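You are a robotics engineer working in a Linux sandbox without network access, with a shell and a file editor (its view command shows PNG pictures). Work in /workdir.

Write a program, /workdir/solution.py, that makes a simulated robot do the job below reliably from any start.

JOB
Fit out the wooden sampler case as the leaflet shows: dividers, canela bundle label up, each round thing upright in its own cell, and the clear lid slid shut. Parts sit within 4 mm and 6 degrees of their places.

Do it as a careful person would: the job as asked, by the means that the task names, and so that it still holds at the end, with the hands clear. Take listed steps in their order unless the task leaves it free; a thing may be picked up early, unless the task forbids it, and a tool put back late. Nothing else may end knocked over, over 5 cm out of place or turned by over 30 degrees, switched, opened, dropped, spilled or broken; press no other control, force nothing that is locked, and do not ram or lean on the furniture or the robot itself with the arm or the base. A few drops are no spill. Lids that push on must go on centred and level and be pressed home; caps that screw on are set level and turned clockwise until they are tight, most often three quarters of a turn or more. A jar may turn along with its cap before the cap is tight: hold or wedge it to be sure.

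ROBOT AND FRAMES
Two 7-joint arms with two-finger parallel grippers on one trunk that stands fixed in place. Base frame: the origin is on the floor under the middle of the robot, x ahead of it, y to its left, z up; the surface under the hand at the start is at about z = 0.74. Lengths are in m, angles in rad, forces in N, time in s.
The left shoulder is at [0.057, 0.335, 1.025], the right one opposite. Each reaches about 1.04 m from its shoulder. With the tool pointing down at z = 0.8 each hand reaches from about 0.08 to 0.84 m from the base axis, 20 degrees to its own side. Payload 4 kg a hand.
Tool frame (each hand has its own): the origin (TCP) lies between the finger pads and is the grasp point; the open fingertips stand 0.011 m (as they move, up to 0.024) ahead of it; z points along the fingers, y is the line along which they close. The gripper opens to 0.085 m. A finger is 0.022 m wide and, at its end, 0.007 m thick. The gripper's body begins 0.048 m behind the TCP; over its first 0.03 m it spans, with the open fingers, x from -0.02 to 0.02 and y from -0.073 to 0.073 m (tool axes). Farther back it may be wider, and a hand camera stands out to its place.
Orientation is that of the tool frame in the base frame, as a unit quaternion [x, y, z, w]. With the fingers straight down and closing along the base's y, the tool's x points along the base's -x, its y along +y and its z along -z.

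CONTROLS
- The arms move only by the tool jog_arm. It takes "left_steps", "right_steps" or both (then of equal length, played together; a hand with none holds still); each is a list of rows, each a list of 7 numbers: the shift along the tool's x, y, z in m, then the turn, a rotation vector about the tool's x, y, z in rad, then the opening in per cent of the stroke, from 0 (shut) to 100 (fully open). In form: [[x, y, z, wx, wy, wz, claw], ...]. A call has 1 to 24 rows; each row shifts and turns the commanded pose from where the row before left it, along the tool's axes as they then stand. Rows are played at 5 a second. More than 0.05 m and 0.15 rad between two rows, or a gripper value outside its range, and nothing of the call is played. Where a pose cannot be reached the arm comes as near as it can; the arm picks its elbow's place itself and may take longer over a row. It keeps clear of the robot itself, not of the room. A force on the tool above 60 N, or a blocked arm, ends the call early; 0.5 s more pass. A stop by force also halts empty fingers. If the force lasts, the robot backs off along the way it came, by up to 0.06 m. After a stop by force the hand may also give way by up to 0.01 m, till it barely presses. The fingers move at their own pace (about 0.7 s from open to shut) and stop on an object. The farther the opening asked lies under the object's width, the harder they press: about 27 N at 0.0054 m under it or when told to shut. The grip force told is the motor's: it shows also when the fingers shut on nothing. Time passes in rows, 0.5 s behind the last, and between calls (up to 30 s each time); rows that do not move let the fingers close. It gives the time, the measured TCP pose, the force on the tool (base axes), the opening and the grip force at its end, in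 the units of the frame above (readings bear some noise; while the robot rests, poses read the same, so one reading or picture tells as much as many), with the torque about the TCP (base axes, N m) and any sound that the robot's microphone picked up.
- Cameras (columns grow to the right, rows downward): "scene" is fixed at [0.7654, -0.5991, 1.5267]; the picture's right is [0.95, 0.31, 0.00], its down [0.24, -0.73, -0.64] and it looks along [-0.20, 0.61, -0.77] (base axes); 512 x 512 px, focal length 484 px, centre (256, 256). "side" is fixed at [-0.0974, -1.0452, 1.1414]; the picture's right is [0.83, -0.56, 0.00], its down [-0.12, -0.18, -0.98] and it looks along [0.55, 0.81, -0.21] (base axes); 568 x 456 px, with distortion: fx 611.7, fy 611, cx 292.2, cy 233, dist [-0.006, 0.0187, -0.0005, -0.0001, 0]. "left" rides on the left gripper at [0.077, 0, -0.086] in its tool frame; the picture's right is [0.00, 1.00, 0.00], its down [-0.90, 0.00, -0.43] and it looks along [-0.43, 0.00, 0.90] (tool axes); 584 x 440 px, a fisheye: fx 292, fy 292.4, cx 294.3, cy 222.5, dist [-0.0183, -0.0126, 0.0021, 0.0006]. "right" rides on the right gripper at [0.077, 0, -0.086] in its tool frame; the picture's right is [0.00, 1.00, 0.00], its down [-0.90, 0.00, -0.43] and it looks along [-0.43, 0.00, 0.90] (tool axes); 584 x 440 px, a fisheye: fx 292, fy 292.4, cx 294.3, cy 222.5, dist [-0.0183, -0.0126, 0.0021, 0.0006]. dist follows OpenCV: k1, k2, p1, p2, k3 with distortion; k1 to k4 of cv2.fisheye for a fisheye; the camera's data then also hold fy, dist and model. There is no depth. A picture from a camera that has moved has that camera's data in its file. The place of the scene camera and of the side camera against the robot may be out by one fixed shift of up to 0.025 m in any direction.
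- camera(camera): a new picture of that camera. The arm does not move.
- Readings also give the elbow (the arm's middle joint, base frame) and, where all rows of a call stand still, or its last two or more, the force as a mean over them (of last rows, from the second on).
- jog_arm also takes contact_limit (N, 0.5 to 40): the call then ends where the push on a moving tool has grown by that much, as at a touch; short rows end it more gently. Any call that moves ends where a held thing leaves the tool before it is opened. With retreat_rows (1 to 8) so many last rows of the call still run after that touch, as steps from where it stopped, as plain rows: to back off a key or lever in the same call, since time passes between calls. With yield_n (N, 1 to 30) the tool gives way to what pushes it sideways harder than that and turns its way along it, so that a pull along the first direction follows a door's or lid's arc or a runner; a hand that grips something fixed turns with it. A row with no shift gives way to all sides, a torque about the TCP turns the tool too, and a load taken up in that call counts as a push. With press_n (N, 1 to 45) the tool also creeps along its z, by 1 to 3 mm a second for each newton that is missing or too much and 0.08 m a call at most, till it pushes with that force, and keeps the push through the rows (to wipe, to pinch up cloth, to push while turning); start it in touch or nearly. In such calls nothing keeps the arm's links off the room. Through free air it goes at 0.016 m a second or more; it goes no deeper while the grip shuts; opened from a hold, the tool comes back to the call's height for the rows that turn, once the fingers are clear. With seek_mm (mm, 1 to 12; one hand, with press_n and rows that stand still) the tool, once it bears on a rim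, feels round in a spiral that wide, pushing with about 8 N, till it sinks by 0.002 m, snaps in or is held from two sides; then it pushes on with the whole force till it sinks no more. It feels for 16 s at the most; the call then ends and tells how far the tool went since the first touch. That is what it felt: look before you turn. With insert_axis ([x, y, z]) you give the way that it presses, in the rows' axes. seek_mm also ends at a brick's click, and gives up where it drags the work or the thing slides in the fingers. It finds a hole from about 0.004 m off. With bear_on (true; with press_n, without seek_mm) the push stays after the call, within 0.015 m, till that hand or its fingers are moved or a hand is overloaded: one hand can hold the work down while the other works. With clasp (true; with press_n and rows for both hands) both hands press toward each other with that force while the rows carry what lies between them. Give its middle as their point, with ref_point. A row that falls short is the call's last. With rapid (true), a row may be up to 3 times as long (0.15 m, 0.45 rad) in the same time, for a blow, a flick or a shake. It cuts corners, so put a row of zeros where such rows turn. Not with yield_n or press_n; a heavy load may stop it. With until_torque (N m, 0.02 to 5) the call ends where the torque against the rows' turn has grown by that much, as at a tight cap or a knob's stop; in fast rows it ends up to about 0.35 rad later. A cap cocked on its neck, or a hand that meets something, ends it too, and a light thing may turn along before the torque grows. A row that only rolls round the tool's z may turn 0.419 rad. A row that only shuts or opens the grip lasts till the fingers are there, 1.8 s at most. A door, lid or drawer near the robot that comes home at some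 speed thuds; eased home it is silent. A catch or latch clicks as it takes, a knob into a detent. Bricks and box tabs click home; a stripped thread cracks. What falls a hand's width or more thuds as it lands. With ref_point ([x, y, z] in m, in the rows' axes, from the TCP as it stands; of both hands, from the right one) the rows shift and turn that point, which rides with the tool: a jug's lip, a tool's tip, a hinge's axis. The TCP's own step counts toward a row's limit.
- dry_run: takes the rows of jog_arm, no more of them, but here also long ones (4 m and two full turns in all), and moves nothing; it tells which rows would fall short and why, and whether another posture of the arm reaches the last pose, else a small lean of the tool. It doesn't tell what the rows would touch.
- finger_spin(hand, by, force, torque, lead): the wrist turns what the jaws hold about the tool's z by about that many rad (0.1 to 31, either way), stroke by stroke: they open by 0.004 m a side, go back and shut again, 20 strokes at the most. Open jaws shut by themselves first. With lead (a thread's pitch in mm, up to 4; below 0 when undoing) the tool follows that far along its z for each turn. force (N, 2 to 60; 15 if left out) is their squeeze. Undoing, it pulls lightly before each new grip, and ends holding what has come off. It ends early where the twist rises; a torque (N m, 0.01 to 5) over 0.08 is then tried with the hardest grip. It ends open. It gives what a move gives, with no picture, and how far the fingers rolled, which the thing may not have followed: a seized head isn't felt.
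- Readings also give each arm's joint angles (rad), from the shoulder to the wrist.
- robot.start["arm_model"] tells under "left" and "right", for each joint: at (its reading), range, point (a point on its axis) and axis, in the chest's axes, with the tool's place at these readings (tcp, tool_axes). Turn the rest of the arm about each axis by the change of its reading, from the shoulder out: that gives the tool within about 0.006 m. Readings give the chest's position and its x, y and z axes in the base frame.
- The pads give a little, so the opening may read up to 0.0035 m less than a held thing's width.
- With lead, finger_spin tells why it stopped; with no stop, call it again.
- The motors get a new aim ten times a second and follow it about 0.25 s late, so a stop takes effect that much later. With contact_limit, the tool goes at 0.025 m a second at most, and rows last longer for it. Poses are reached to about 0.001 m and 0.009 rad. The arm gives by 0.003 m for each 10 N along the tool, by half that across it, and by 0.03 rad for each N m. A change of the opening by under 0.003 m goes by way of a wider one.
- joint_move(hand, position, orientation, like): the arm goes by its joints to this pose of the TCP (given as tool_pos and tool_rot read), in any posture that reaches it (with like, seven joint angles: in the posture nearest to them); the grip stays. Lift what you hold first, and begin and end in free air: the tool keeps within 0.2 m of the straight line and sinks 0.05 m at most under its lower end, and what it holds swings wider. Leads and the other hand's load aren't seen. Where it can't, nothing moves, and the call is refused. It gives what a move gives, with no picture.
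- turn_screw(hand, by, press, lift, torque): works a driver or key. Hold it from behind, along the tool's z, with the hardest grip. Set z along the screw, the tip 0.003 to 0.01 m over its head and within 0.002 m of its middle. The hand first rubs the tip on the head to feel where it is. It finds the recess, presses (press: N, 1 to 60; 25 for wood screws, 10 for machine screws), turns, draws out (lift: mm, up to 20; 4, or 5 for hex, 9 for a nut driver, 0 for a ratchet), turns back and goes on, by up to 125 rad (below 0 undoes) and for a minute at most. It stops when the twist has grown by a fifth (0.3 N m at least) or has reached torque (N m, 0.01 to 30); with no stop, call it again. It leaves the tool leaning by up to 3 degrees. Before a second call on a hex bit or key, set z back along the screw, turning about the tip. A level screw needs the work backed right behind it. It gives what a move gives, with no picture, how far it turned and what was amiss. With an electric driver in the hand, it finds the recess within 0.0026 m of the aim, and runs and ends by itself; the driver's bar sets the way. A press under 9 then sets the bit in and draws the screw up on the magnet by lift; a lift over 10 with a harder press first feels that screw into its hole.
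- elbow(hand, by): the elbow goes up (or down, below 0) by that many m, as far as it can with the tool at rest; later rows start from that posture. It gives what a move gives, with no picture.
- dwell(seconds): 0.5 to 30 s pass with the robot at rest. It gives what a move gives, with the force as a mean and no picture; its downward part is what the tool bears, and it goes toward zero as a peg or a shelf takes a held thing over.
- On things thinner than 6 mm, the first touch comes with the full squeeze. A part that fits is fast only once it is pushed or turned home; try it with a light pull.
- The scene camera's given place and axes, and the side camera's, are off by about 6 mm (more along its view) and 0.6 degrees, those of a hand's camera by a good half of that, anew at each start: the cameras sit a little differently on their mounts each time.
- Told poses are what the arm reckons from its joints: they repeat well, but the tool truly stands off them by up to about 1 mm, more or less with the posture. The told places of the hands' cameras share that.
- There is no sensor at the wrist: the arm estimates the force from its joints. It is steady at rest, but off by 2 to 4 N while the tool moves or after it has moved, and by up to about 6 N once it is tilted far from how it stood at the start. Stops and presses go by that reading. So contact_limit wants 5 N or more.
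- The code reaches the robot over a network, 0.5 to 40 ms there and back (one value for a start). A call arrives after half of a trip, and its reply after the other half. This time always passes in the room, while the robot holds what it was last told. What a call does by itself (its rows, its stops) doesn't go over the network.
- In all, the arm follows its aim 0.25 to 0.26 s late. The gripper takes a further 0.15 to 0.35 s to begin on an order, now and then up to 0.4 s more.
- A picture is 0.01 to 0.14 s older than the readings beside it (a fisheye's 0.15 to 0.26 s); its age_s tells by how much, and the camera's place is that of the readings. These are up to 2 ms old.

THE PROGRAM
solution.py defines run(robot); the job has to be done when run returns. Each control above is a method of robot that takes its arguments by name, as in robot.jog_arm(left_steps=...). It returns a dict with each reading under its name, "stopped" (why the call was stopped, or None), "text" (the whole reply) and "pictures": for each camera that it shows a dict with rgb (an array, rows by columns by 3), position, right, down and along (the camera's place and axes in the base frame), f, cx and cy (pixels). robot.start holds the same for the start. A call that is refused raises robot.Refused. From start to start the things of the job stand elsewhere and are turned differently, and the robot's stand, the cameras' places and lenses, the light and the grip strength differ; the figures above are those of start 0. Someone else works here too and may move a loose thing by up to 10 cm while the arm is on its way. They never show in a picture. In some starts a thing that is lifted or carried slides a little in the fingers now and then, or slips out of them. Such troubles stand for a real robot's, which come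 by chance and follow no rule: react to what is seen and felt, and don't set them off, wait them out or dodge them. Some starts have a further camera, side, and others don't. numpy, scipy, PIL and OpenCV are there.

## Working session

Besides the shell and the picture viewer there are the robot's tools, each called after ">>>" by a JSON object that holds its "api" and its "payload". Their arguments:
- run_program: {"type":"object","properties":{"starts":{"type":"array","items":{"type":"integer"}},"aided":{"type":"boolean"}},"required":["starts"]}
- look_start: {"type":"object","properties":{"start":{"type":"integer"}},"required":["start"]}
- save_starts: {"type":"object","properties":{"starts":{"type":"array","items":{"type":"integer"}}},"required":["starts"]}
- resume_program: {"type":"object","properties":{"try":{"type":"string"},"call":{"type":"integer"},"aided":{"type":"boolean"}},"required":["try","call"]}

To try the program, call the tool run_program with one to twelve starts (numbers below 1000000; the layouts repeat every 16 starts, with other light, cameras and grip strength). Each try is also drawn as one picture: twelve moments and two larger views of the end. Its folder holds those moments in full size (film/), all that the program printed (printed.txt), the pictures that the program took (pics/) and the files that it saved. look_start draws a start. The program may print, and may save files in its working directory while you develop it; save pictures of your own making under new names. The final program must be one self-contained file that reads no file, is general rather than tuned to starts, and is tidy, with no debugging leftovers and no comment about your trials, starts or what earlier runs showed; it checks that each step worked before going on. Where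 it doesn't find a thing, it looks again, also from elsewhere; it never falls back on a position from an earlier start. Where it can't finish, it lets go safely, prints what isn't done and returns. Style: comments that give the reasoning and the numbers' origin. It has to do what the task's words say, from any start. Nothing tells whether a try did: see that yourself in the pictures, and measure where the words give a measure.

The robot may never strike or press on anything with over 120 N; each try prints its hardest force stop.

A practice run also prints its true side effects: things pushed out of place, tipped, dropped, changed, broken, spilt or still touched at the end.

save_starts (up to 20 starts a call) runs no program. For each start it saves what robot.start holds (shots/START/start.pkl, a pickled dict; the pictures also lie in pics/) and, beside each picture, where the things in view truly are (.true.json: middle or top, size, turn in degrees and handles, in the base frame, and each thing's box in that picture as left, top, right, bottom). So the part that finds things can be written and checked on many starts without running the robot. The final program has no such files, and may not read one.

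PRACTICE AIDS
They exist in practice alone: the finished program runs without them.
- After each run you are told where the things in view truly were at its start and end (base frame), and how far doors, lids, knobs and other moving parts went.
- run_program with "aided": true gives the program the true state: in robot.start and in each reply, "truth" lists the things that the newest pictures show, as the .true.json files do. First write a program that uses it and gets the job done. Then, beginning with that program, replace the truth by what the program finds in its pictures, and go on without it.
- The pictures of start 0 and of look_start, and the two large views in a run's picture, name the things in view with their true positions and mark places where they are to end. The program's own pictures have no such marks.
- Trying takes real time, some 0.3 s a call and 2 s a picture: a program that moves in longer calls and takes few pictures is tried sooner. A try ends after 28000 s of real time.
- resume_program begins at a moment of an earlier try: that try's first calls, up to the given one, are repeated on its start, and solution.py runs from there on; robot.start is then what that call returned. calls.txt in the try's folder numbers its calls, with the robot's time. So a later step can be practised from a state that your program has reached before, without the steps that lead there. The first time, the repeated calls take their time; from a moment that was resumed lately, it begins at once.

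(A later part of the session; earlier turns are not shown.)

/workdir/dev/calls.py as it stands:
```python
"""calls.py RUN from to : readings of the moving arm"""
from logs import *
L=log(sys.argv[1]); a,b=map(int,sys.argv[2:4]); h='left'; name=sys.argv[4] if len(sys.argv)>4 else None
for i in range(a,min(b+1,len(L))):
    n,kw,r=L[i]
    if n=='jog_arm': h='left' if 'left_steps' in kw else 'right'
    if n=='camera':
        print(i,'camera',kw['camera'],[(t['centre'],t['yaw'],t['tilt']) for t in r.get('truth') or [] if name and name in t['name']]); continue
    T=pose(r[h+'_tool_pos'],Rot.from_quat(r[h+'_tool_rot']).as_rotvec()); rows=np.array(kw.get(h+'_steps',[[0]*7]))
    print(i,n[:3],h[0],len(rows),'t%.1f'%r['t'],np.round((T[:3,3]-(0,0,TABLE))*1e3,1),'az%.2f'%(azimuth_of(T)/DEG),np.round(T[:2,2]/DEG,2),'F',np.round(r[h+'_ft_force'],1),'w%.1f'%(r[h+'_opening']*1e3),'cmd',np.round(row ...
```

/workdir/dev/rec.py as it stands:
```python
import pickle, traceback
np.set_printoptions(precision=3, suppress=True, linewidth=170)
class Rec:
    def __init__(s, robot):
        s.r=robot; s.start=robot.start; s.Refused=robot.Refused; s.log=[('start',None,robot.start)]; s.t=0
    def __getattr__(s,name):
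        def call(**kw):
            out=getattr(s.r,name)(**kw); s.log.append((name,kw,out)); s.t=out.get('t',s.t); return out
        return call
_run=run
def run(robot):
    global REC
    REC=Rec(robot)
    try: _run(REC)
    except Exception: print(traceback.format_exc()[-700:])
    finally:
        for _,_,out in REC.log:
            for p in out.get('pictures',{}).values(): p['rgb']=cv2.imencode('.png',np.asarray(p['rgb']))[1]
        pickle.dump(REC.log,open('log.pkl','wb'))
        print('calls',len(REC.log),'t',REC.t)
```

>>> {"api": "run_program", "payload": {"starts": [51,60,54,55], "aided": true}}

```text
start 51: the program ran to its end; ended at 64 s after 33 calls; force stops 0; side effects: none; picture: runs/016_start51/film.png
truly, at the start (base frame, m): wooden sampler case middle [0.559, 0.012, 0.768], turned -94.0 degrees; plain long divider middle [0.581, 0.311, 0.76], turned -79.0 degrees; slotted long divider middle [0.546, 0.304, 0.76], turned -79.0 degrees; short divider middle [0.51, 0.297, 0.76], turned -79.0 degrees; short divider middle [0.475, 0.291, 0.76], turned -79.0 degrees; copal resin tin middle [0.357, 0.209, 0.756], turned 117.0 degrees; mirra resin tin middle [0.421, 0.119, 0.756], turned 14.0 degrees; rosa resin tin middle [0.366, 0.456, 0.756], turned 43.0 degrees; champa cone tub middle [0.472, 0.196, 0.758], turned 32.0 degrees; clay cone burner middle [0.374, 0.373, 0.755], turned 104.0 degrees; pino cone tub middle [0.396, -0.106, 0.758], turned 157.0 degrees; canela bar bundle middle [0.631, -0.226, 0.757], turned 177.0 degrees; clear sliding lid middle [0.443, -0.259, 0.749], turned -78.0 degrees; divider holder middle [0.528, 0.301, 0.748], turned -79.0 degrees; leaflet middle [0.768, 0.01, 0.873], turned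 -90.0 degrees
truly, at the end (base frame, m): wooden sampler case middle [0.559, 0.012, 0.768], turned -94.0 degrees; plain long divider middle [0.581, 0.311, 0.76], turned -79.0 degrees; slotted long divider middle [0.546, 0.304, 0.76], turned -79.0 degrees; short divider middle [0.51, 0.297, 0.76], turned -79.0 degrees; short divider middle [0.475, 0.291, 0.76], turned -79.0 degrees; copal resin tin middle [0.357, 0.209, 0.756], turned 117.0 degrees; mirra resin tin middle [0.421, 0.119, 0.756], turned 14.0 degrees; rosa resin tin middle [0.366, 0.456, 0.756], turned 43.0 degrees; champa cone tub middle [0.472, 0.196, 0.758], turned 32.0 degrees; clay cone burner middle [0.374, 0.373, 0.755], turned 104.0 degrees; pino cone tub middle [0.396, -0.106, 0.758], turned 157.0 degrees; canela bar bundle middle [0.638, -0.229, 0.757], turned 169.0 degrees; clear sliding lid middle [0.443, -0.259, 0.749], turned -78.0 degrees; leaflet middle [0.768, 0.01, 0.873], turned -90.0 degrees; divider holder middle [0.528, 0.301, 0.748], turned -79.0 degrees
case [[0.7, 0.95], [0.82, 0.99]]
misfit 0.04931402058235848
  _install(s,part)
    ~~~~~~~~^^^^^^^^
  File "solution.py", line 1460, in install
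    step(way)
    ~~~~^^^^^
  File "solution.py", line 1315, in set_bundle
    self.carry(arm, spot)
    ~~~~~~~~~~^^^^^^^^^^^
  File "solution.py", line 1269, in carry
    arm.travel(self.over(arm, spot, 75 * MM))
    ~~~~~~~~~~^^^^^^^^^^^^^^^^^^^^^^^^^^^^^^^
  File "solution.py", line 691, in travel
    self.run(poses, claw, rest=2)
    ~~~~~~~~^^^^^^^^^^^^^^^^^^^^^
  File "solution.py", line 579, in run
    raise Setback(f'the {self.side} arm stopped: {stop}')
<run_path>.Setback: the right arm stopped: stopped in row 10 (right hand): the held thing left the tool; the commanded pose is now the measured one

calls 34 t 63.8

start 60: the program ran to its end; ended at 122 s after 72 calls; force stops 0; side effects: sampler plain is still touched; picture: runs/016_start60/film.png
truly, at the start (base frame, m): wooden sampler case middle [0.613, -0.014, 0.768], turned 93.0 degrees; plain long divider middle [0.643, 0.303, 0.76], turned -89.0 degrees; slotted long divider middle [0.607, 0.302, 0.76], turned -89.0 degrees; short divider middle [0.571, 0.302, 0.76], turned -89.0 degrees; short divider middle [0.535, 0.302, 0.76], turned -89.0 degrees; copal resin tin middle [0.435, 0.315, 0.756], turned -47.0 degrees; mirra resin tin middle [0.523, 0.405, 0.756], turned 116.0 degrees; rosa resin tin middle [0.423, -0.008, 0.756], turned -33.0 degrees; champa cone tub middle [0.606, 0.158, 0.758], turned -71.0 degrees; clay cone burner middle [0.499, 0.188, 0.755], turned 15.0 degrees; pino cone tub middle [0.357, 0.107, 0.758], turned -45.0 degrees; canela bar bundle middle [0.653, -0.304, 0.757], turned -17.0 degrees; clear sliding lid middle [0.481, -0.32, 0.749], turned -70.0 degrees; divider holder middle [0.589, 0.302, 0.748], turned -89.0 degrees
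truly, at the end (base frame, m): wooden sampler case middle [0.613, -0.014, 0.768], turned 93.0 degrees; plain long divider middle [0.575, -0.012, 0.825], turned -72.0 degrees; slotted long divider middle [0.607, 0.302, 0.76], turned -89.0 degrees; short divider middle [0.571, 0.302, 0.76], turned -89.0 degrees; short divider middle [0.535, 0.302, 0.76], turned -89.0 degrees; copal resin tin middle [0.435, 0.315, 0.756], turned -47.0 degrees; mirra resin tin middle [0.523, 0.405, 0.756], turned 116.0 degrees; rosa resin tin middle [0.423, -0.008, 0.756], turned -33.0 degrees; champa cone tub middle [0.606, 0.158, 0.758], turned -71.0 degrees; clay cone burner middle [0.499, 0.188, 0.755], turned 15.0 degrees; pino cone tub middle [0.357, 0.107, 0.758], turned -45.0 degrees; canela bar bundle middle [0.556, -0.017, 0.763], turned 3.0 degrees; clear sliding lid middle [0.481, -0.32, 0.749], turned -70.0 degrees; leaflet middle [0.834, 0.013, 0.873], turned -90.0 degrees; divider holder middle [0.589, 0.302, 0.748], turned -89.0 degrees; rosa bar bundle middle [0.463, -0.737, 0.753], turned -90.0 degrees
case [[0.98, 0.82], [0.98, 0.81]]
misfit 0.033546108652979724
the canela bundle is not where it was
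line 1526, in run
    try: _run(REC)
         ~~~~^^^^^
  File "solution.py", line 1477, in run
    job.install(part)
    ~~~~~~~~~~~^^^^^^
  File "solution.py", line 1501, in install
    _install(s,part)
    ~~~~~~~~^^^^^^^^
  File "solution.py", line 1460, in install
    step(way)
    ~~~~^^^^^
  File "solution.py", line 1344, in set_long
    self.carry(arm, askew)
    ~~~~~~~~~~^^^^^^^^^^^^
  File "solution.py", line 1270, in carry
    self.hover(arm, spot, 75 * MM)
    ~~~~~~~~~~^^^^^^^^^^^^^^^^^^^^
  File "solution.py", line 1266, in hover
    raise Setback(f'the case or the {arm.load.name} does not hold still')
<run_path>.Setback: the case or the plain long divider does not hold still

calls 73 t 121.5

start 54: the program ran to its end; ended at 486 s after 270 calls; force stops 0; side effects: none; picture: runs/016_start54/film.png
truly, at the start (base frame, m): wooden sampler case middle [0.72, -0.024, 0.768], turned -94.0 degrees; plain long divider middle [0.722, 0.254, 0.76], turned -92.0 degrees; slotted long divider middle [0.686, 0.255, 0.76], turned -92.0 degrees; short divider middle [0.65, 0.256, 0.76], turned -92.0 degrees; short divider middle [0.614, 0.257, 0.76], turned -92.0 degrees; copal resin tin middle [0.549, -0.036, 0.756], turned 174.0 degrees; mirra resin tin middle [0.5, 0.264, 0.756], turned 63.0 degrees; rosa resin tin middle [0.513, 0.197, 0.756], turned 1.0 degrees; champa cone tub middle [0.867, 0.286, 0.758], turned -158.0 degrees; clay cone burner middle [0.617, 0.149, 0.755], turned 77.0 degrees; pino cone tub middle [0.546, 0.037, 0.758], turned -123.0 degrees; canela bar bundle middle [0.758, -0.331, 0.757], turned -33.0 degrees; clear sliding lid middle [0.557, -0.26, 0.749], turned -169.0 degrees; divider holder middle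 [0.668, 0.255, 0.748], turned -92.0 degrees
truly, at the end (base frame, m): wooden sampler case middle [0.603, 0.001, 0.768], turned -94.0 degrees; plain long divider middle [0.64, -0.002, 0.758], turned -94.0 degrees; slotted long divider middle [0.583, 0.002, 0.758], turned -94.0 degrees; short divider middle [0.585, 0.033, 0.758], turned -4.0 degrees; short divider middle [0.58, -0.03, 0.758], turned -4.0 degrees; copal resin tin middle [0.616, 0.064, 0.762], turned -151.0 degrees; mirra resin tin middle [0.611, 0.0, 0.762], turned -31.0 degrees; rosa resin tin middle [0.607, -0.062, 0.762], turned -41.0 degrees; champa cone tub middle [0.559, 0.066, 0.764], turned 10.0 degrees; clay cone burner middle [0.548, 0.008, 0.766], turned 176.0 degrees; pino cone tub middle [0.549, 0.317, 0.758], turned -123.0 degrees; canela bar bundle middle [0.663, -0.003, 0.763], turned -4.0 degrees; clear sliding lid middle [0.557, -0.26, 0.749], turned -169.0 degrees; divider holder middle [0.667, 0.256, 0.748], turned -92.0 degrees; leaflet middle [0.934, 0.013, 0.873], turned -90.0 degrees; rosa bar bundle middle [0.563, -0.737, 0.753], turned -90.0 degrees
case [[0.84, 0.99], [0.82, 1.0]]
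misfit 0.06487840729141395
canela bundle None site [  0.6    0.   -94.03]
champa tub 7.8 site False
ll
    _install(s,part)
    ~~~~~~~~^^^^^^^^
  File "solution.py", line 1460, in install
    step(way)
    ~~~~^^^^^
  File "solution.py", line 1384, in set_pot
    self.carry(arm, spot)
    ~~~~~~~~~~^^^^^^^^^^^
  File "solution.py", line 1269, in carry
    arm.travel(self.over(arm, spot, 75 * MM))
    ~~~~~~~~~~^^^^^^^^^^^^^^^^^^^^^^^^^^^^^^^
  File "solution.py", line 691, in travel
    self.run(poses, claw, rest=2)
    ~~~~~~~~^^^^^^^^^^^^^^^^^^^^^
  File "solution.py", line 579, in run
    raise Setback(f'the {self.side} arm stopped: {stop}')
<run_path>.Setback: the left arm stopped: stopped in row 13 (left hand): the held thing left the tool; the commanded pose is now the measured one

calls 271 t 486.5

start 55: the program ran to its end; ended at 130 s after 72 calls; force stops 0; side effects: sampler plain is still touched; picture: runs/016_start55/film.png
truly, at the start (base frame, m): wooden sampler case middle [0.545, 0.013, 0.768], turned -90.0 degrees; plain long divider middle [0.552, 0.307, 0.76], turned -84.0 degrees; slotted long divider middle [0.516, 0.303, 0.76], turned -84.0 degrees; short divider middle [0.48, 0.299, 0.76], turned -84.0 degrees; short divider middle [0.445, 0.295, 0.76], turned -84.0 degrees; copal resin tin middle [0.362, -0.132, 0.756], turned -39.0 degrees; mirra resin tin middle [0.602, 0.194, 0.756], turned 81.0 degrees; rosa resin tin middle [0.4, 0.059, 0.756], turned 62.0 degrees; champa cone tub middle [0.527, 0.162, 0.758], turned 95.0 degrees; clay cone burner middle [0.395, 0.128, 0.755], turned -72.0 degrees; pino cone tub middle [0.327, 0.186, 0.758], turned 129.0 degrees; canela bar bundle middle [0.512, -0.146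, 0.757], turned -86.0 degrees; clear sliding lid middle [0.517, -0.338, 0.749], turned 178.0 degrees; divider holder middle [0.498, 0.301, 0.748], turned -84.0 degrees; leaflet middle [0.784, 0.013, 0.873], turned -90.0 degrees
truly, at the end (base frame, m): wooden sampler case middle [0.546, 0.015, 0.768], turned -90.0 degrees; plain long divider middle [0.582, 0.015, 0.79], turned -90.0 degrees; slotted long divider middle [0.516, 0.303, 0.76], turned -84.0 degrees; short divider middle [0.48, 0.299, 0.76], turned -84.0 degrees; short divider middle [0.445, 0.295, 0.76], turned -84.0 degrees; copal resin tin middle [0.362, -0.132, 0.756], turned -39.0 degrees; mirra resin tin middle [0.602, 0.194, 0.756], turned 81.0 degrees; rosa resin tin middle [0.4, 0.059, 0.756], turned 62.0 degrees; champa cone tub middle [0.527, 0.162, 0.758], turned 95.0 degrees; clay cone burner middle [0.395, 0.128, 0.755], turned -72.0 degrees; pino cone tub middle [0.327, 0.186, 0.758], turned 129.0 degrees; canela bar bundle middle [0.6, 0.015, 0.763], turned 0.0 degrees; clear sliding lid middle [0.517, -0.338, 0.749], turned 178.0 degrees; leaflet middle [0.784, 0.013, 0.873], turned -90.0 degrees; divider holder middle [0.498, 0.301, 0.748], turned -84.0 degrees; rosa bar bundle middle [0.413, -0.737, 0.753], turned -90.0 degrees
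case [[0.82, 0.99], [0.84, 1.0]]
misfit 0.04716506423203835
Traceback (most recent call last):
  File "solution.py", line 1526, in run
    try: _run(REC)
         ~~~~^^^^^
  File "solution.py", line 1477, in run
    job.install(part)
    ~~~~~~~~~~~^^^^^^
  File "solution.py", line 1501, in install
    _install(s,part)
    ~~~~~~~~^^^^^^^^
  File "solution.py", line 1460, in install
    step(way)
    ~~~~^^^^^
  File "solution.py", line 1347, in set_long
    self.sink(arm, spot, 31 * MM)
    ~~~~~~~~~^^^^^^^^^^^^^^^^^^^^
  File "solution.py", line 1274, in sink
    raise Setback(f'the {arm.load.name} met something on its way into the case')
<run_path>.Setback: the plain long divider met something on its way into the case

calls 73 t 130.0
```

```bash
cd /workdir/dev && grep -v "watch    case" ../runs/016_start54/notes.txt | cut -c1-125; tail -12 ../runs/016_start60/notes.txt; tail -8 ../runs/016_start55/notes.txt; python3 calls.py 016_start55 62 72 plain | cut -c1-150;  python3 calls.py 016_start51 28 33 canela | cut -c1-150
```

```text
 27 watch    copal tin    0.912 d[  0.4   0.1   0.0   0.0   0.0   0.0] err[ -0.3   0.6   0.5] yaw    6 tilt 0
 32 bias     copal tin    0.952 d[ -3.5   0.0  -3.3   0.0   0.0   0.0] err[ -3.7   0.4  -3.3] yaw  -24 tilt 0
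 40 watch    pino tub     1.000 d[  0.2  -0.2   0.0   0.0   0.0   0.0] err[  0.3  -0.6   0.5] yaw   33 tilt 0
 45 bias     pino tub     0.941 d[ -2.7   0.0  -2.6   0.0   0.0   0.0] err[ -2.4  -0.4  -2.9] yaw    3 tilt 0
 61 dragged  case         8.900 d[-16.0 -121.4   0.0   0.0   0.0   0.1] err[ -0.2   0.3   0.0] yaw   -0 tilt 0
 66 watch    canela bundl 0.900 d[  2.0  -0.1   0.0   0.0   0.0  -1.0] err[ -1.6  -0.3   0.0] yaw    0 tilt 0
 71 bias     canela bundl 0.900 d[ -0.1  -0.0  -0.6   0.0   0.0   0.0] err[ -1.5  -0.1  -0.1] yaw    0 tilt 0
 74 load0.89 canela bundl 0.887 d[ -0.0   0.0  -0.1  -0.0   0.0   0.0] err[ -1.2  -0.2  -0.1] yaw   -0 tilt 0
 78 load0.89 canela bundl 0.895 d[ -0.0   0.0   0.1  -0.0   0.0   0.0] err[ -1.6   0.1   0.5] yaw   -0 tilt 0
 89 watch    canela bundl 0.875 d[  3.4   0.4   0.0   0.0   0.0   0.0] err[  2.6   0.5   0.0] yaw    0 tilt 0
    == canela bundl off [-0.9  0.1  0. ] tilt 0 t 165
 92 watch    plain long d 0.969 d[ -0.0  -0.3   0.0   0.0   0.0  -0.2] err[  0.4  -0.2   0.0] yaw    0 tilt 0
 97 bias     plain long d 1.000 d[ -0.1   0.0  -0.0   0.0   0.0   0.0] err[  0.4  -0.2  -0.2] yaw   -0 tilt 0
101 load0.94 plain long d 1.000 d[  3.4   0.0  10.6  -0.0  -0.0  -0.0] err[  4.0   0.0  10.3] yaw   -0 tilt 0
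106 load1.00 plain long d 1.000 d[ -0.4   0.0  -0.1  -0.0   0.0   0.0] err[ -0.3  -0.2  -0.8] yaw   -0 tilt 0
115 bed      case         3.607 d[  0.0   0.0   0.0   0.0   0.0   0.0]
117 bed      case         -0.493 d[  0.0   0.0   0.0   0.0   0.0   0.0]
119 watch    plain long d 0.887 d[ -0.2   0.1   0.0   0.0   0.0  -0.2] err[ -0.1   0.1   0.0] yaw   -0 tilt 0
    == plain long d off [-0.6 -0.2  0. ] tilt 0 t 218
121 watch    slotted long 0.990 d[ -0.2  -0.4   0.0   0.0   0.0  -0.4] err[  0.2  -0.3   0.0] yaw    0 tilt 0
127 bias     slotted long 1.000 d[  0.1   0.0   1.0   0.0   0.0   0.0] err[  0.1   0.2   1.0] yaw    0 tilt 0
130 load1.00 slotted long 1.000 d[  3.8   0.0   7.0  -0.0  -0.0  -0.0] err[  3.9  -0.5   7.3] yaw   -0 tilt 0
135 load1.00 slotted long 1.000 d[ -1.1   0.0  -2.0  -0.0  -0.0  -0.0] err[ -1.7   0.2  -2.4] yaw   -0 tilt 0
136 bed      case         -0.099 d[  0.0   0.0   0.0   0.0   0.0   0.0]
139 watch    slotted long 0.989 d[  1.3   0.7   0.0   0.0   0.0  -0.1] err[  0.8  -0.1   0.0] yaw   -0 tilt 0
    == slotted long off [0.4 0.4 0. ] tilt 0 t 249
141 watch    left short d 0.994 d[ -1.1  -0.5   0.0   0.0   0.0  -0.3] err[ -0.6  -0.4   0.0] yaw    0 tilt 0
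146 bias     left short d 0.749 d[ -0.0  -0.0  -0.5   0.0   0.0   0.0] err[ -0.6   0.4  -0.1] yaw    0 tilt 0
153 load1.00 left short d 1.000 d[ -3.6   0.0  -3.1   0.0  -0.0  -0.0] err[ -3.9  -0.3  -2.9] yaw   -0 tilt 0
158 load1.00 left short d 1.000 d[ -1.4  -0.0   0.2  -0.0   0.0  -0.0] err[ -2.2   0.0   0.9] yaw   -0 tilt 0
160 bed      case         0.152 d[  0.0   0.0   0.0   0.0   0.0   0.0]
163 watch    left short d 0.975 d[ -0.7  -0.3   0.0   0.0   0.0  -0.3] err[ -0.9   0.3   0.0] yaw   -0 tilt 0
    == left short d off [ 0.9 -0.1  0. ] tilt 0 t 284
165 watch    right short  0.997 d[ -0.9  -0.7   0.0   0.0   0.0  -0.1] err[ -0.5  -0.6   0.0] yaw    0 tilt 0
170 bias     right short  0.943 d[ -0.1   0.0   0.2   0.0   0.0   0.0] err[ -0.9  -0.2   0.6] yaw    0 tilt 0
174 load1.00 right short  1.000 d[ -0.0   0.0   0.2   0.0  -0.0   0.0] err[ -0.9   0.2  -0.3] yaw   -0 tilt 0
177 load0.75 right short  0.748 d[  0.3  -0.0   0.3   0.0  -0.0   0.0] err[ -0.3   0.2   0.6] yaw   -0 tilt 0
179 bed      case         -0.198 d[  0.0   0.0   0.0   0.0   0.0   0.0]
182 watch    right short  0.977 d[ -0.9  -0.6   0.0   0.0   0.0  -0.3] err[ -0.5  -0.3   0.0] yaw   -0 tilt 0
    == right short  off [ 0.9 -0.8  0. ] tilt 0 t 315
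185 watch    copal tin    0.999 d[  0.3  -1.1   0.0   0.0   0.0   0.0] err[ -0.2  -0.2   0.5] yaw  -26 tilt 0
190 bias     copal tin    0.783 d[ -2.0   0.0  -1.5   0.0   0.0   0.0] err[ -2.1  -0.0  -2.0] yaw   19 tilt 0
194 load0.95 copal tin    0.969 d[ -1.9   0.0  -1.7  -0.0  -0.0  -0.0] err[ -1.9   0.4  -1.2] yaw   20 tilt 0
196 load0.95 copal tin    0.974 d[ -1.6  -0.0  -1.5  -0.0  -0.0  -0.0] err[ -1.4  -0.1  -0.9] yaw   20 tilt 0
200 watch    copal tin    1.000 d[  0.3   0.4   0.0   0.0   0.0   0.0] err[ -0.3  -0.8   0.5] yaw   19 tilt 0
    == copal tin    off [-0.4 -1.  -0.5] tilt 0 t 347
203 watch    mirra tin    1.000 d[ -0.3   0.3   0.0   0.0   0.0   0.0] err[ -0.4  -0.1   0.5] yaw   27 tilt 0
208 bias     mirra tin    0.920 d[ -1.5   0.0  -1.7   0.0   0.0   0.0] err[ -2.1  -0.2  -2.3] yaw   -3 tilt 0
213 load0.91 mirra tin    0.911 d[ -1.4   0.0  -1.1  -0.0  -0.0   0.0] err[ -1.2  -0.4  -1.0] yaw   -2 tilt 0
216 load0.87 mirra tin    0.876 d[ -1.6   0.0  -1.3  -0.0  -0.0   0.0] err[ -1.8   0.2  -1.9] yaw   -2 tilt 0
220 watch    mirra tin    1.000 d[  0.8  -0.5   0.0   0.0   0.0   0.0] err[  0.3   0.2   0.5] yaw   -3 tilt 0
    == mirra tin    off [ 1.4 -0.4 -0.5] tilt 0 t 384
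222 watch    rosa tin     1.000 d[ -0.1   0.2   0.0   0.0   0.0   0.0] err[ -0.0  -0.6   0.5] yaw   -1 tilt 0
228 bias     rosa tin     0.907 d[ -2.0   0.0  -2.1   0.0   0.0   0.0] err[ -1.9  -0.4  -2.3] yaw  -16 tilt 0
232 load0.83 rosa tin     0.827 d[ -0.5   0.0  -0.2   0.0  -0.0  -0.0] err[ -0.2  -0.3  -0.4] yaw  -15 tilt 1
235 load0.83 rosa tin     0.821 d[ -0.9   0.0  -0.7   0.0  -0.0  -0.0] err[ -0.2  -0.0  -0.5] yaw  -15 tilt 1
240 watch    rosa tin     1.000 d[ -0.7   0.2   0.0   0.0   0.0   0.0] err[ -0.1  -0.5   0.5] yaw  -15 tilt 0
    == rosa tin     off [-0.7 -0.3 -0.5] tilt 0 t 414
243 watch    champa tub   0.925 d[  0.2   0.5   0.0   0.0   0.0   0.0] err[ -0.2  -0.4   0.5] yaw  -22 tilt 0
248 bias     champa tub   0.857 d[ -2.1   0.0  -0.8   0.0   0.0   0.0] err[ -2.3   0.1  -1.5] yaw   38 tilt 0
254 load0.82 champa tub   0.863 d[ -1.8   0.0  -1.1   0.0   0.0   0.0] err[ -1.9  -0.5  -1.0] yaw   39 tilt 0
257 load0.71 champa tub   0.745 d[ -1.8   0.0  -1.0   0.0   0.0   0.0] err[ -1.6  -0.6  -0.7] yaw   39 tilt 0
261 watch    champa tub   1.000 d[  0.2  -0.7   0.0   0.0   0.0   0.0] err[  0.1  -0.6   0.5] yaw   39 tilt 0
    == champa tub   off [ 1.5  0.1 -0.5] tilt 0 t 466
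263 watch    clay burner  1.000 d[ -0.1  -0.5   0.0   0.0   0.0   0.0] err[ -0.1  -0.7   0.0] yaw   13 tilt 0
268 bias     clay burner  0.879 d[ -0.9   0.0  -0.9   0.0   0.0   0.0] err[  0.2  -0.1  -0.9] yaw   13 tilt 0
 54 watch    canela bundl 0.523 d[  2.6  -1.3   0.0   0.0   0.0   0.0] err[  3.0  -0.5   0.0] yaw   -0 tilt 0
    == canela bundl off [-0.1 -0.9  0. ] tilt 0 t 96
 57 watch    plain long d 0.936 d[ -0.7  -0.7   0.0   0.0   0.0  -0.1] err[ -0.3  -0.4   0.0] yaw   -0 tilt 0
 62 bias     plain long d 0.781 d[  0.2   0.0  -0.2   0.0   0.0   0.0] err[ -0.1  -0.0   0.3] yaw   -0 tilt 0
 65 watch    case         0.973 d[  0.7  -0.4   0.0   0.0   0.0   0.2] err[  1.0  -0.5   0.0] yaw    0 tilt 0
 65 load0.64 plain long d 0.940 d[  3.8   0.0   2.3   0.0  -0.0   0.0] err[  3.2   0.4   2.8] yaw    0 tilt 0
 67 watch    case         0.977 d[ -0.1   0.3   0.0   0.0   0.0   0.0] err[  0.9  -0.3   0.0] yaw    0 tilt 0
 67 load0.53 plain long d 0.994 d[ -4.0   0.0  -2.3   0.0  -0.0   0.0] err[ -1.2   0.1  -0.0] yaw    0 tilt 0
 70 watch    case         0.977 d[ -0.1   0.1   0.0   0.0   0.0  -0.0] err[  0.7  -0.2   0.0] yaw    0 tilt 0
 70 load0.59 plain long d 0.921 d[  4.2  -0.0   2.4   0.0   0.0   0.0] err[  3.2   0.6   2.8] yaw    0 tilt 0
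 72 watch    case         0.979 d[  0.1   0.0   0.0   0.0   0.0  -0.0] err[  0.9  -0.2   0.0] yaw    0 tilt 0
 72 load0.56 plain long d 1.000 d[ -4.1  -0.0  -2.3   0.0  -0.0   0.0] err[ -0.8  -0.2  -0.1] yaw    0 tilt 0
 54 watch    canela bundl 0.862 d[  4.1  -0.8   0.0   0.0   0.0  -0.1] err[  2.4   0.4   0.0] yaw   -0 tilt 0
    == canela bundl off [-1.2  1.   0. ] tilt 0 t 99
 57 watch    plain long d 0.903 d[ -0.2  -0.0   0.0   0.0   0.0  -0.1] err[  0.6   0.1   0.0] yaw    0 tilt 0
 62 bias     plain long d 0.934 d[  0.2   0.0   0.1   0.0   0.0   0.0] err[  0.4   0.0   0.5] yaw    0 tilt 0
 65 watch    case         0.948 d[ -0.6   0.2   0.0   0.0   0.0  -0.0] err[ -0.1   0.0   0.0] yaw   -0 tilt 0
 65 load0.90 plain long d 1.000 d[  3.3   0.0   6.9   0.0  -0.0  -0.0] err[  3.9  -0.1   6.4] yaw   -0 tilt 0
 68 watch    case         0.939 d[ -0.0   0.1   0.0   0.0   0.0   0.0] err[ -0.1   0.1   0.0] yaw   -0 tilt 0
 68 load0.97 plain long d 1.000 d[ -4.0   0.0  -2.2   0.0   0.0  -0.0] err[ -0.6  -0.2   4.6] yaw   -0 tilt 0
62 camera left [([0.552, 0.307, 0.763], -84.0, 0)]
63 jog l 4 t115.6 [552.8 306.4  62.9] az-83.92 [ 0.01 -0.16] F [-0.8  3.2 -1.3] w4.2 cmd [  0.   0. -17.]  
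64 jog l 15 t119.2 [582.1  11.9 108.9] az-75.30 [ 0.18 -0.14] F [-0.4  1.5 -1. ] w4.2 cmd [295.   21.4 -45.9]  
65 camera left [([0.582, 0.013, 0.827], -75.0, 0)]
66 jog l 5 t120.9 [582.5  15.6 102.2] az-75.30 [ 0.09 -0.07] F [-0.6  0.7 -2.5] w4.2 cmd [-3.6 -1.   6.4]  
67 jog l 3 t122.0 [580.9  15.4 102.3] az-75.30 [ 0.18 -0.14] F [-0.4  1.6 -0.8] w4.2 cmd [-0.3  1.  -0. ]  
68 camera left [([0.581, 0.016, 0.82], -75.0, 0)]
69 jog l 3 t123.3 [581.6  15.5 102.1] az-75.30 [ 0.09 -0.07] F [-1.4  1.9 -0.6] w4.2 cmd [ 0.2 -0.7  0. ]  
70 jog l 11 t126.1 [582.5  15.4  74.3] az-75.30 [ 0.2 -0.3] F [0.3 0.7 3.7] w4.2 cmd [-0.   0.  31.6]  
71 jog l 10 t128.6 [581.3  13.6  73.5] az-89.84 [-0.16 -0.65] F [-2.1  0.6  3.7] w4.2 cmd [0. 0. 0.]  
72 jog l 7 t130.0 [581.5  14.9  72.5] az-89.84 [-0.08 -0.57] F [-1.   1.5 -1.1] w4.2 cmd [-0.  0. 15.] stopped in row 4 (left hand): the force on the 
28 jog r 9 t56.9 [ 632.4 -226.2   36.8] az86.76 [0.25 0.07] F [ 1.8 -0.6  1. ] w45.2 cmd [-0.  -0.  24.8]  
29 jog r 1 t58.8 [ 632.5 -226.2   37.1] az86.76 [0.25 0.07] F [ 1.9 -0.3  0.7] w28.8 cmd [0. 0. 0.]  
30 jog r 3 t59.9 [ 632.3 -226.3   39.1] az86.76 [0.25 0.07] F [ 0.9 -0.5 -0.6] w28.8 cmd [ 0.  0. -3.]  
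31 camera right [([0.632, -0.227, 0.759], 177.0, 0)]
32 jog r 4 t61.4 [ 631.8 -226.5   57. ] az86.76 [0.25 0.07] F [ 1.4  0.3 -2.5] w28.8 cmd [  0.   0. -17.]  
33 jog r 14 t63.8 [ 615.8 -101.1  112.7] az87.00 [0.01 0.49] F [-0.7  1.6  0.7] w0.0 cmd [233.1 -44.9 -55.4] stopped in row 10 (right hand): the held 
```

```bash
cd /workdir && ls -la . dev && wc -l dev/*.py && cat dev/build.py && cat dev/f_job.py
```

```text
.:
total 108
drwxr-xr-x  8 agent agent  4096 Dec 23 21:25 .
drwxr-xr-x 22 root  root   4096 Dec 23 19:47 ..
drwxr-xr-x  2 agent agent  4096 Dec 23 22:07 dev
drwxr-xr-x  2 agent agent  4096 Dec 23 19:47 pics
drwxr-xr-x 38 agent agent  4096 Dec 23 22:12 runs
drwxr-xr-x 18 agent agent  4096 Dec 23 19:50 shots
-rw-r--r--  1 agent agent 75186 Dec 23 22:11 solution.py
drwxr-xr-x  2 agent agent  4096 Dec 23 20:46 src
drwxr-xr-x  3 agent agent  4096 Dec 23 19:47 start0

dev:
total 236
drwxr-xr-x 2 agent agent   4096 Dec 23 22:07 .
drwxr-xr-x 8 agent agent   4096 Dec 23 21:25 ..
-rw-r--r-- 1 agent agent    618 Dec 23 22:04 a.py
-rw-r--r-- 1 agent agent   1899 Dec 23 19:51 base0.py
-rw-r--r-- 1 agent agent   2030 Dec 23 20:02 base1.py
-rw-r--r-- 1 agent agent   4227 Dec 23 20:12 base2.py
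-rw-r--r-- 1 agent agent    366 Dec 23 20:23 build.py
-rw-r--r-- 1 agent agent    911 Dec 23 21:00 calls.py
-rw-r--r-- 1 agent agent   1696 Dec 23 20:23 fake.py
-rw-r--r-- 1 agent agent   2808 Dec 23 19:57 fit1.py
-rw-r--r-- 1 agent agent   3043 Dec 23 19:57 geo.py
-rw-r--r-- 1 agent agent   1422 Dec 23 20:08 kin.py
-rw-r--r-- 1 agent agent   2062 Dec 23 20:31 logs.py
-rw-r--r-- 1 agent agent    738 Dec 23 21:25 m_lid.py
-rw-r--r-- 1 agent agent    369 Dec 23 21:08 m_steps.py
-rw-r--r-- 1 agent agent    513 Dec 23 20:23 m_survey.py
-rw-r--r-- 1 agent agent    424 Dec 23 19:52 mont.py
-rw-r--r-- 1 agent agent   1804 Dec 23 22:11 notes.py
-rw-r--r-- 1 agent agent   1457 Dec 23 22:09 plan.py
-rw-r--r-- 1 agent agent    796 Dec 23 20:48 rec.py
-rw-r--r-- 1 agent agent   1041 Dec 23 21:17 replay.py
-rw-r--r-- 1 agent agent 130492 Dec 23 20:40 rooms.pkl
-rw-r--r-- 1 agent agent   2505 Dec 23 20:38 rooms.py
lrwxrwxrwx 1 agent agent      7 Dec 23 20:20 runs -> ../runs
-rw-r--r-- 1 agent agent    345 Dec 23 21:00 show.py
-rw-r--r-- 1 agent agent   3066 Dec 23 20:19 t_cal.py
-rw-r--r-- 1 agent agent   1394 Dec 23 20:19 t_cal2.py
-rw-r--r-- 1 agent agent   2266 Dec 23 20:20 t_cal3.py
   11 dev/a.py
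   39 dev/base0.py
   35 dev/base1.py
   76 dev/base2.py
    8 dev/build.py
   10 dev/calls.py
   29 dev/fake.py
   52 dev/fit1.py
   62 dev/geo.py
   28 dev/kin.py
   43 dev/logs.py
   12 dev/m_lid.py
    6 dev/m_steps.py
    9 dev/m_survey.py
    9 dev/mont.py
   29 dev/notes.py
   22 dev/plan.py
   20 dev/rec.py
   24 dev/replay.py
   39 dev/rooms.py
    6 dev/show.py
   54 dev/t_cal.py
   25 dev/t_cal2.py
   40 dev/t_cal3.py
  688 total
"""build.py [main.py]: concatenates src/*.py (+ a dev main and the recorder) into solution.py"""
import sys,glob
final=len(sys.argv)<2
s=''.join(open(f).read() for f in sorted(glob.glob('/workdir/src/*.py')))
if not final:
    for f in sys.argv[1:]: s+='\n\n'+open(f).read()
    s+='\n\n'+open('/workdir/dev/rec.py').read()
open('/workdir/solution.py','w').write(s)cat: dev/f_job.py: No such file or directory
```

```bash
cd /workdir && cat dev/a_geometry.py dev/b_camera.py dev/b_fit.py
```

```text
cat: dev/a_geometry.py: No such file or directory
cat: dev/b_camera.py: No such file or directory
cat: dev/b_fit.py: No such file or directory
```

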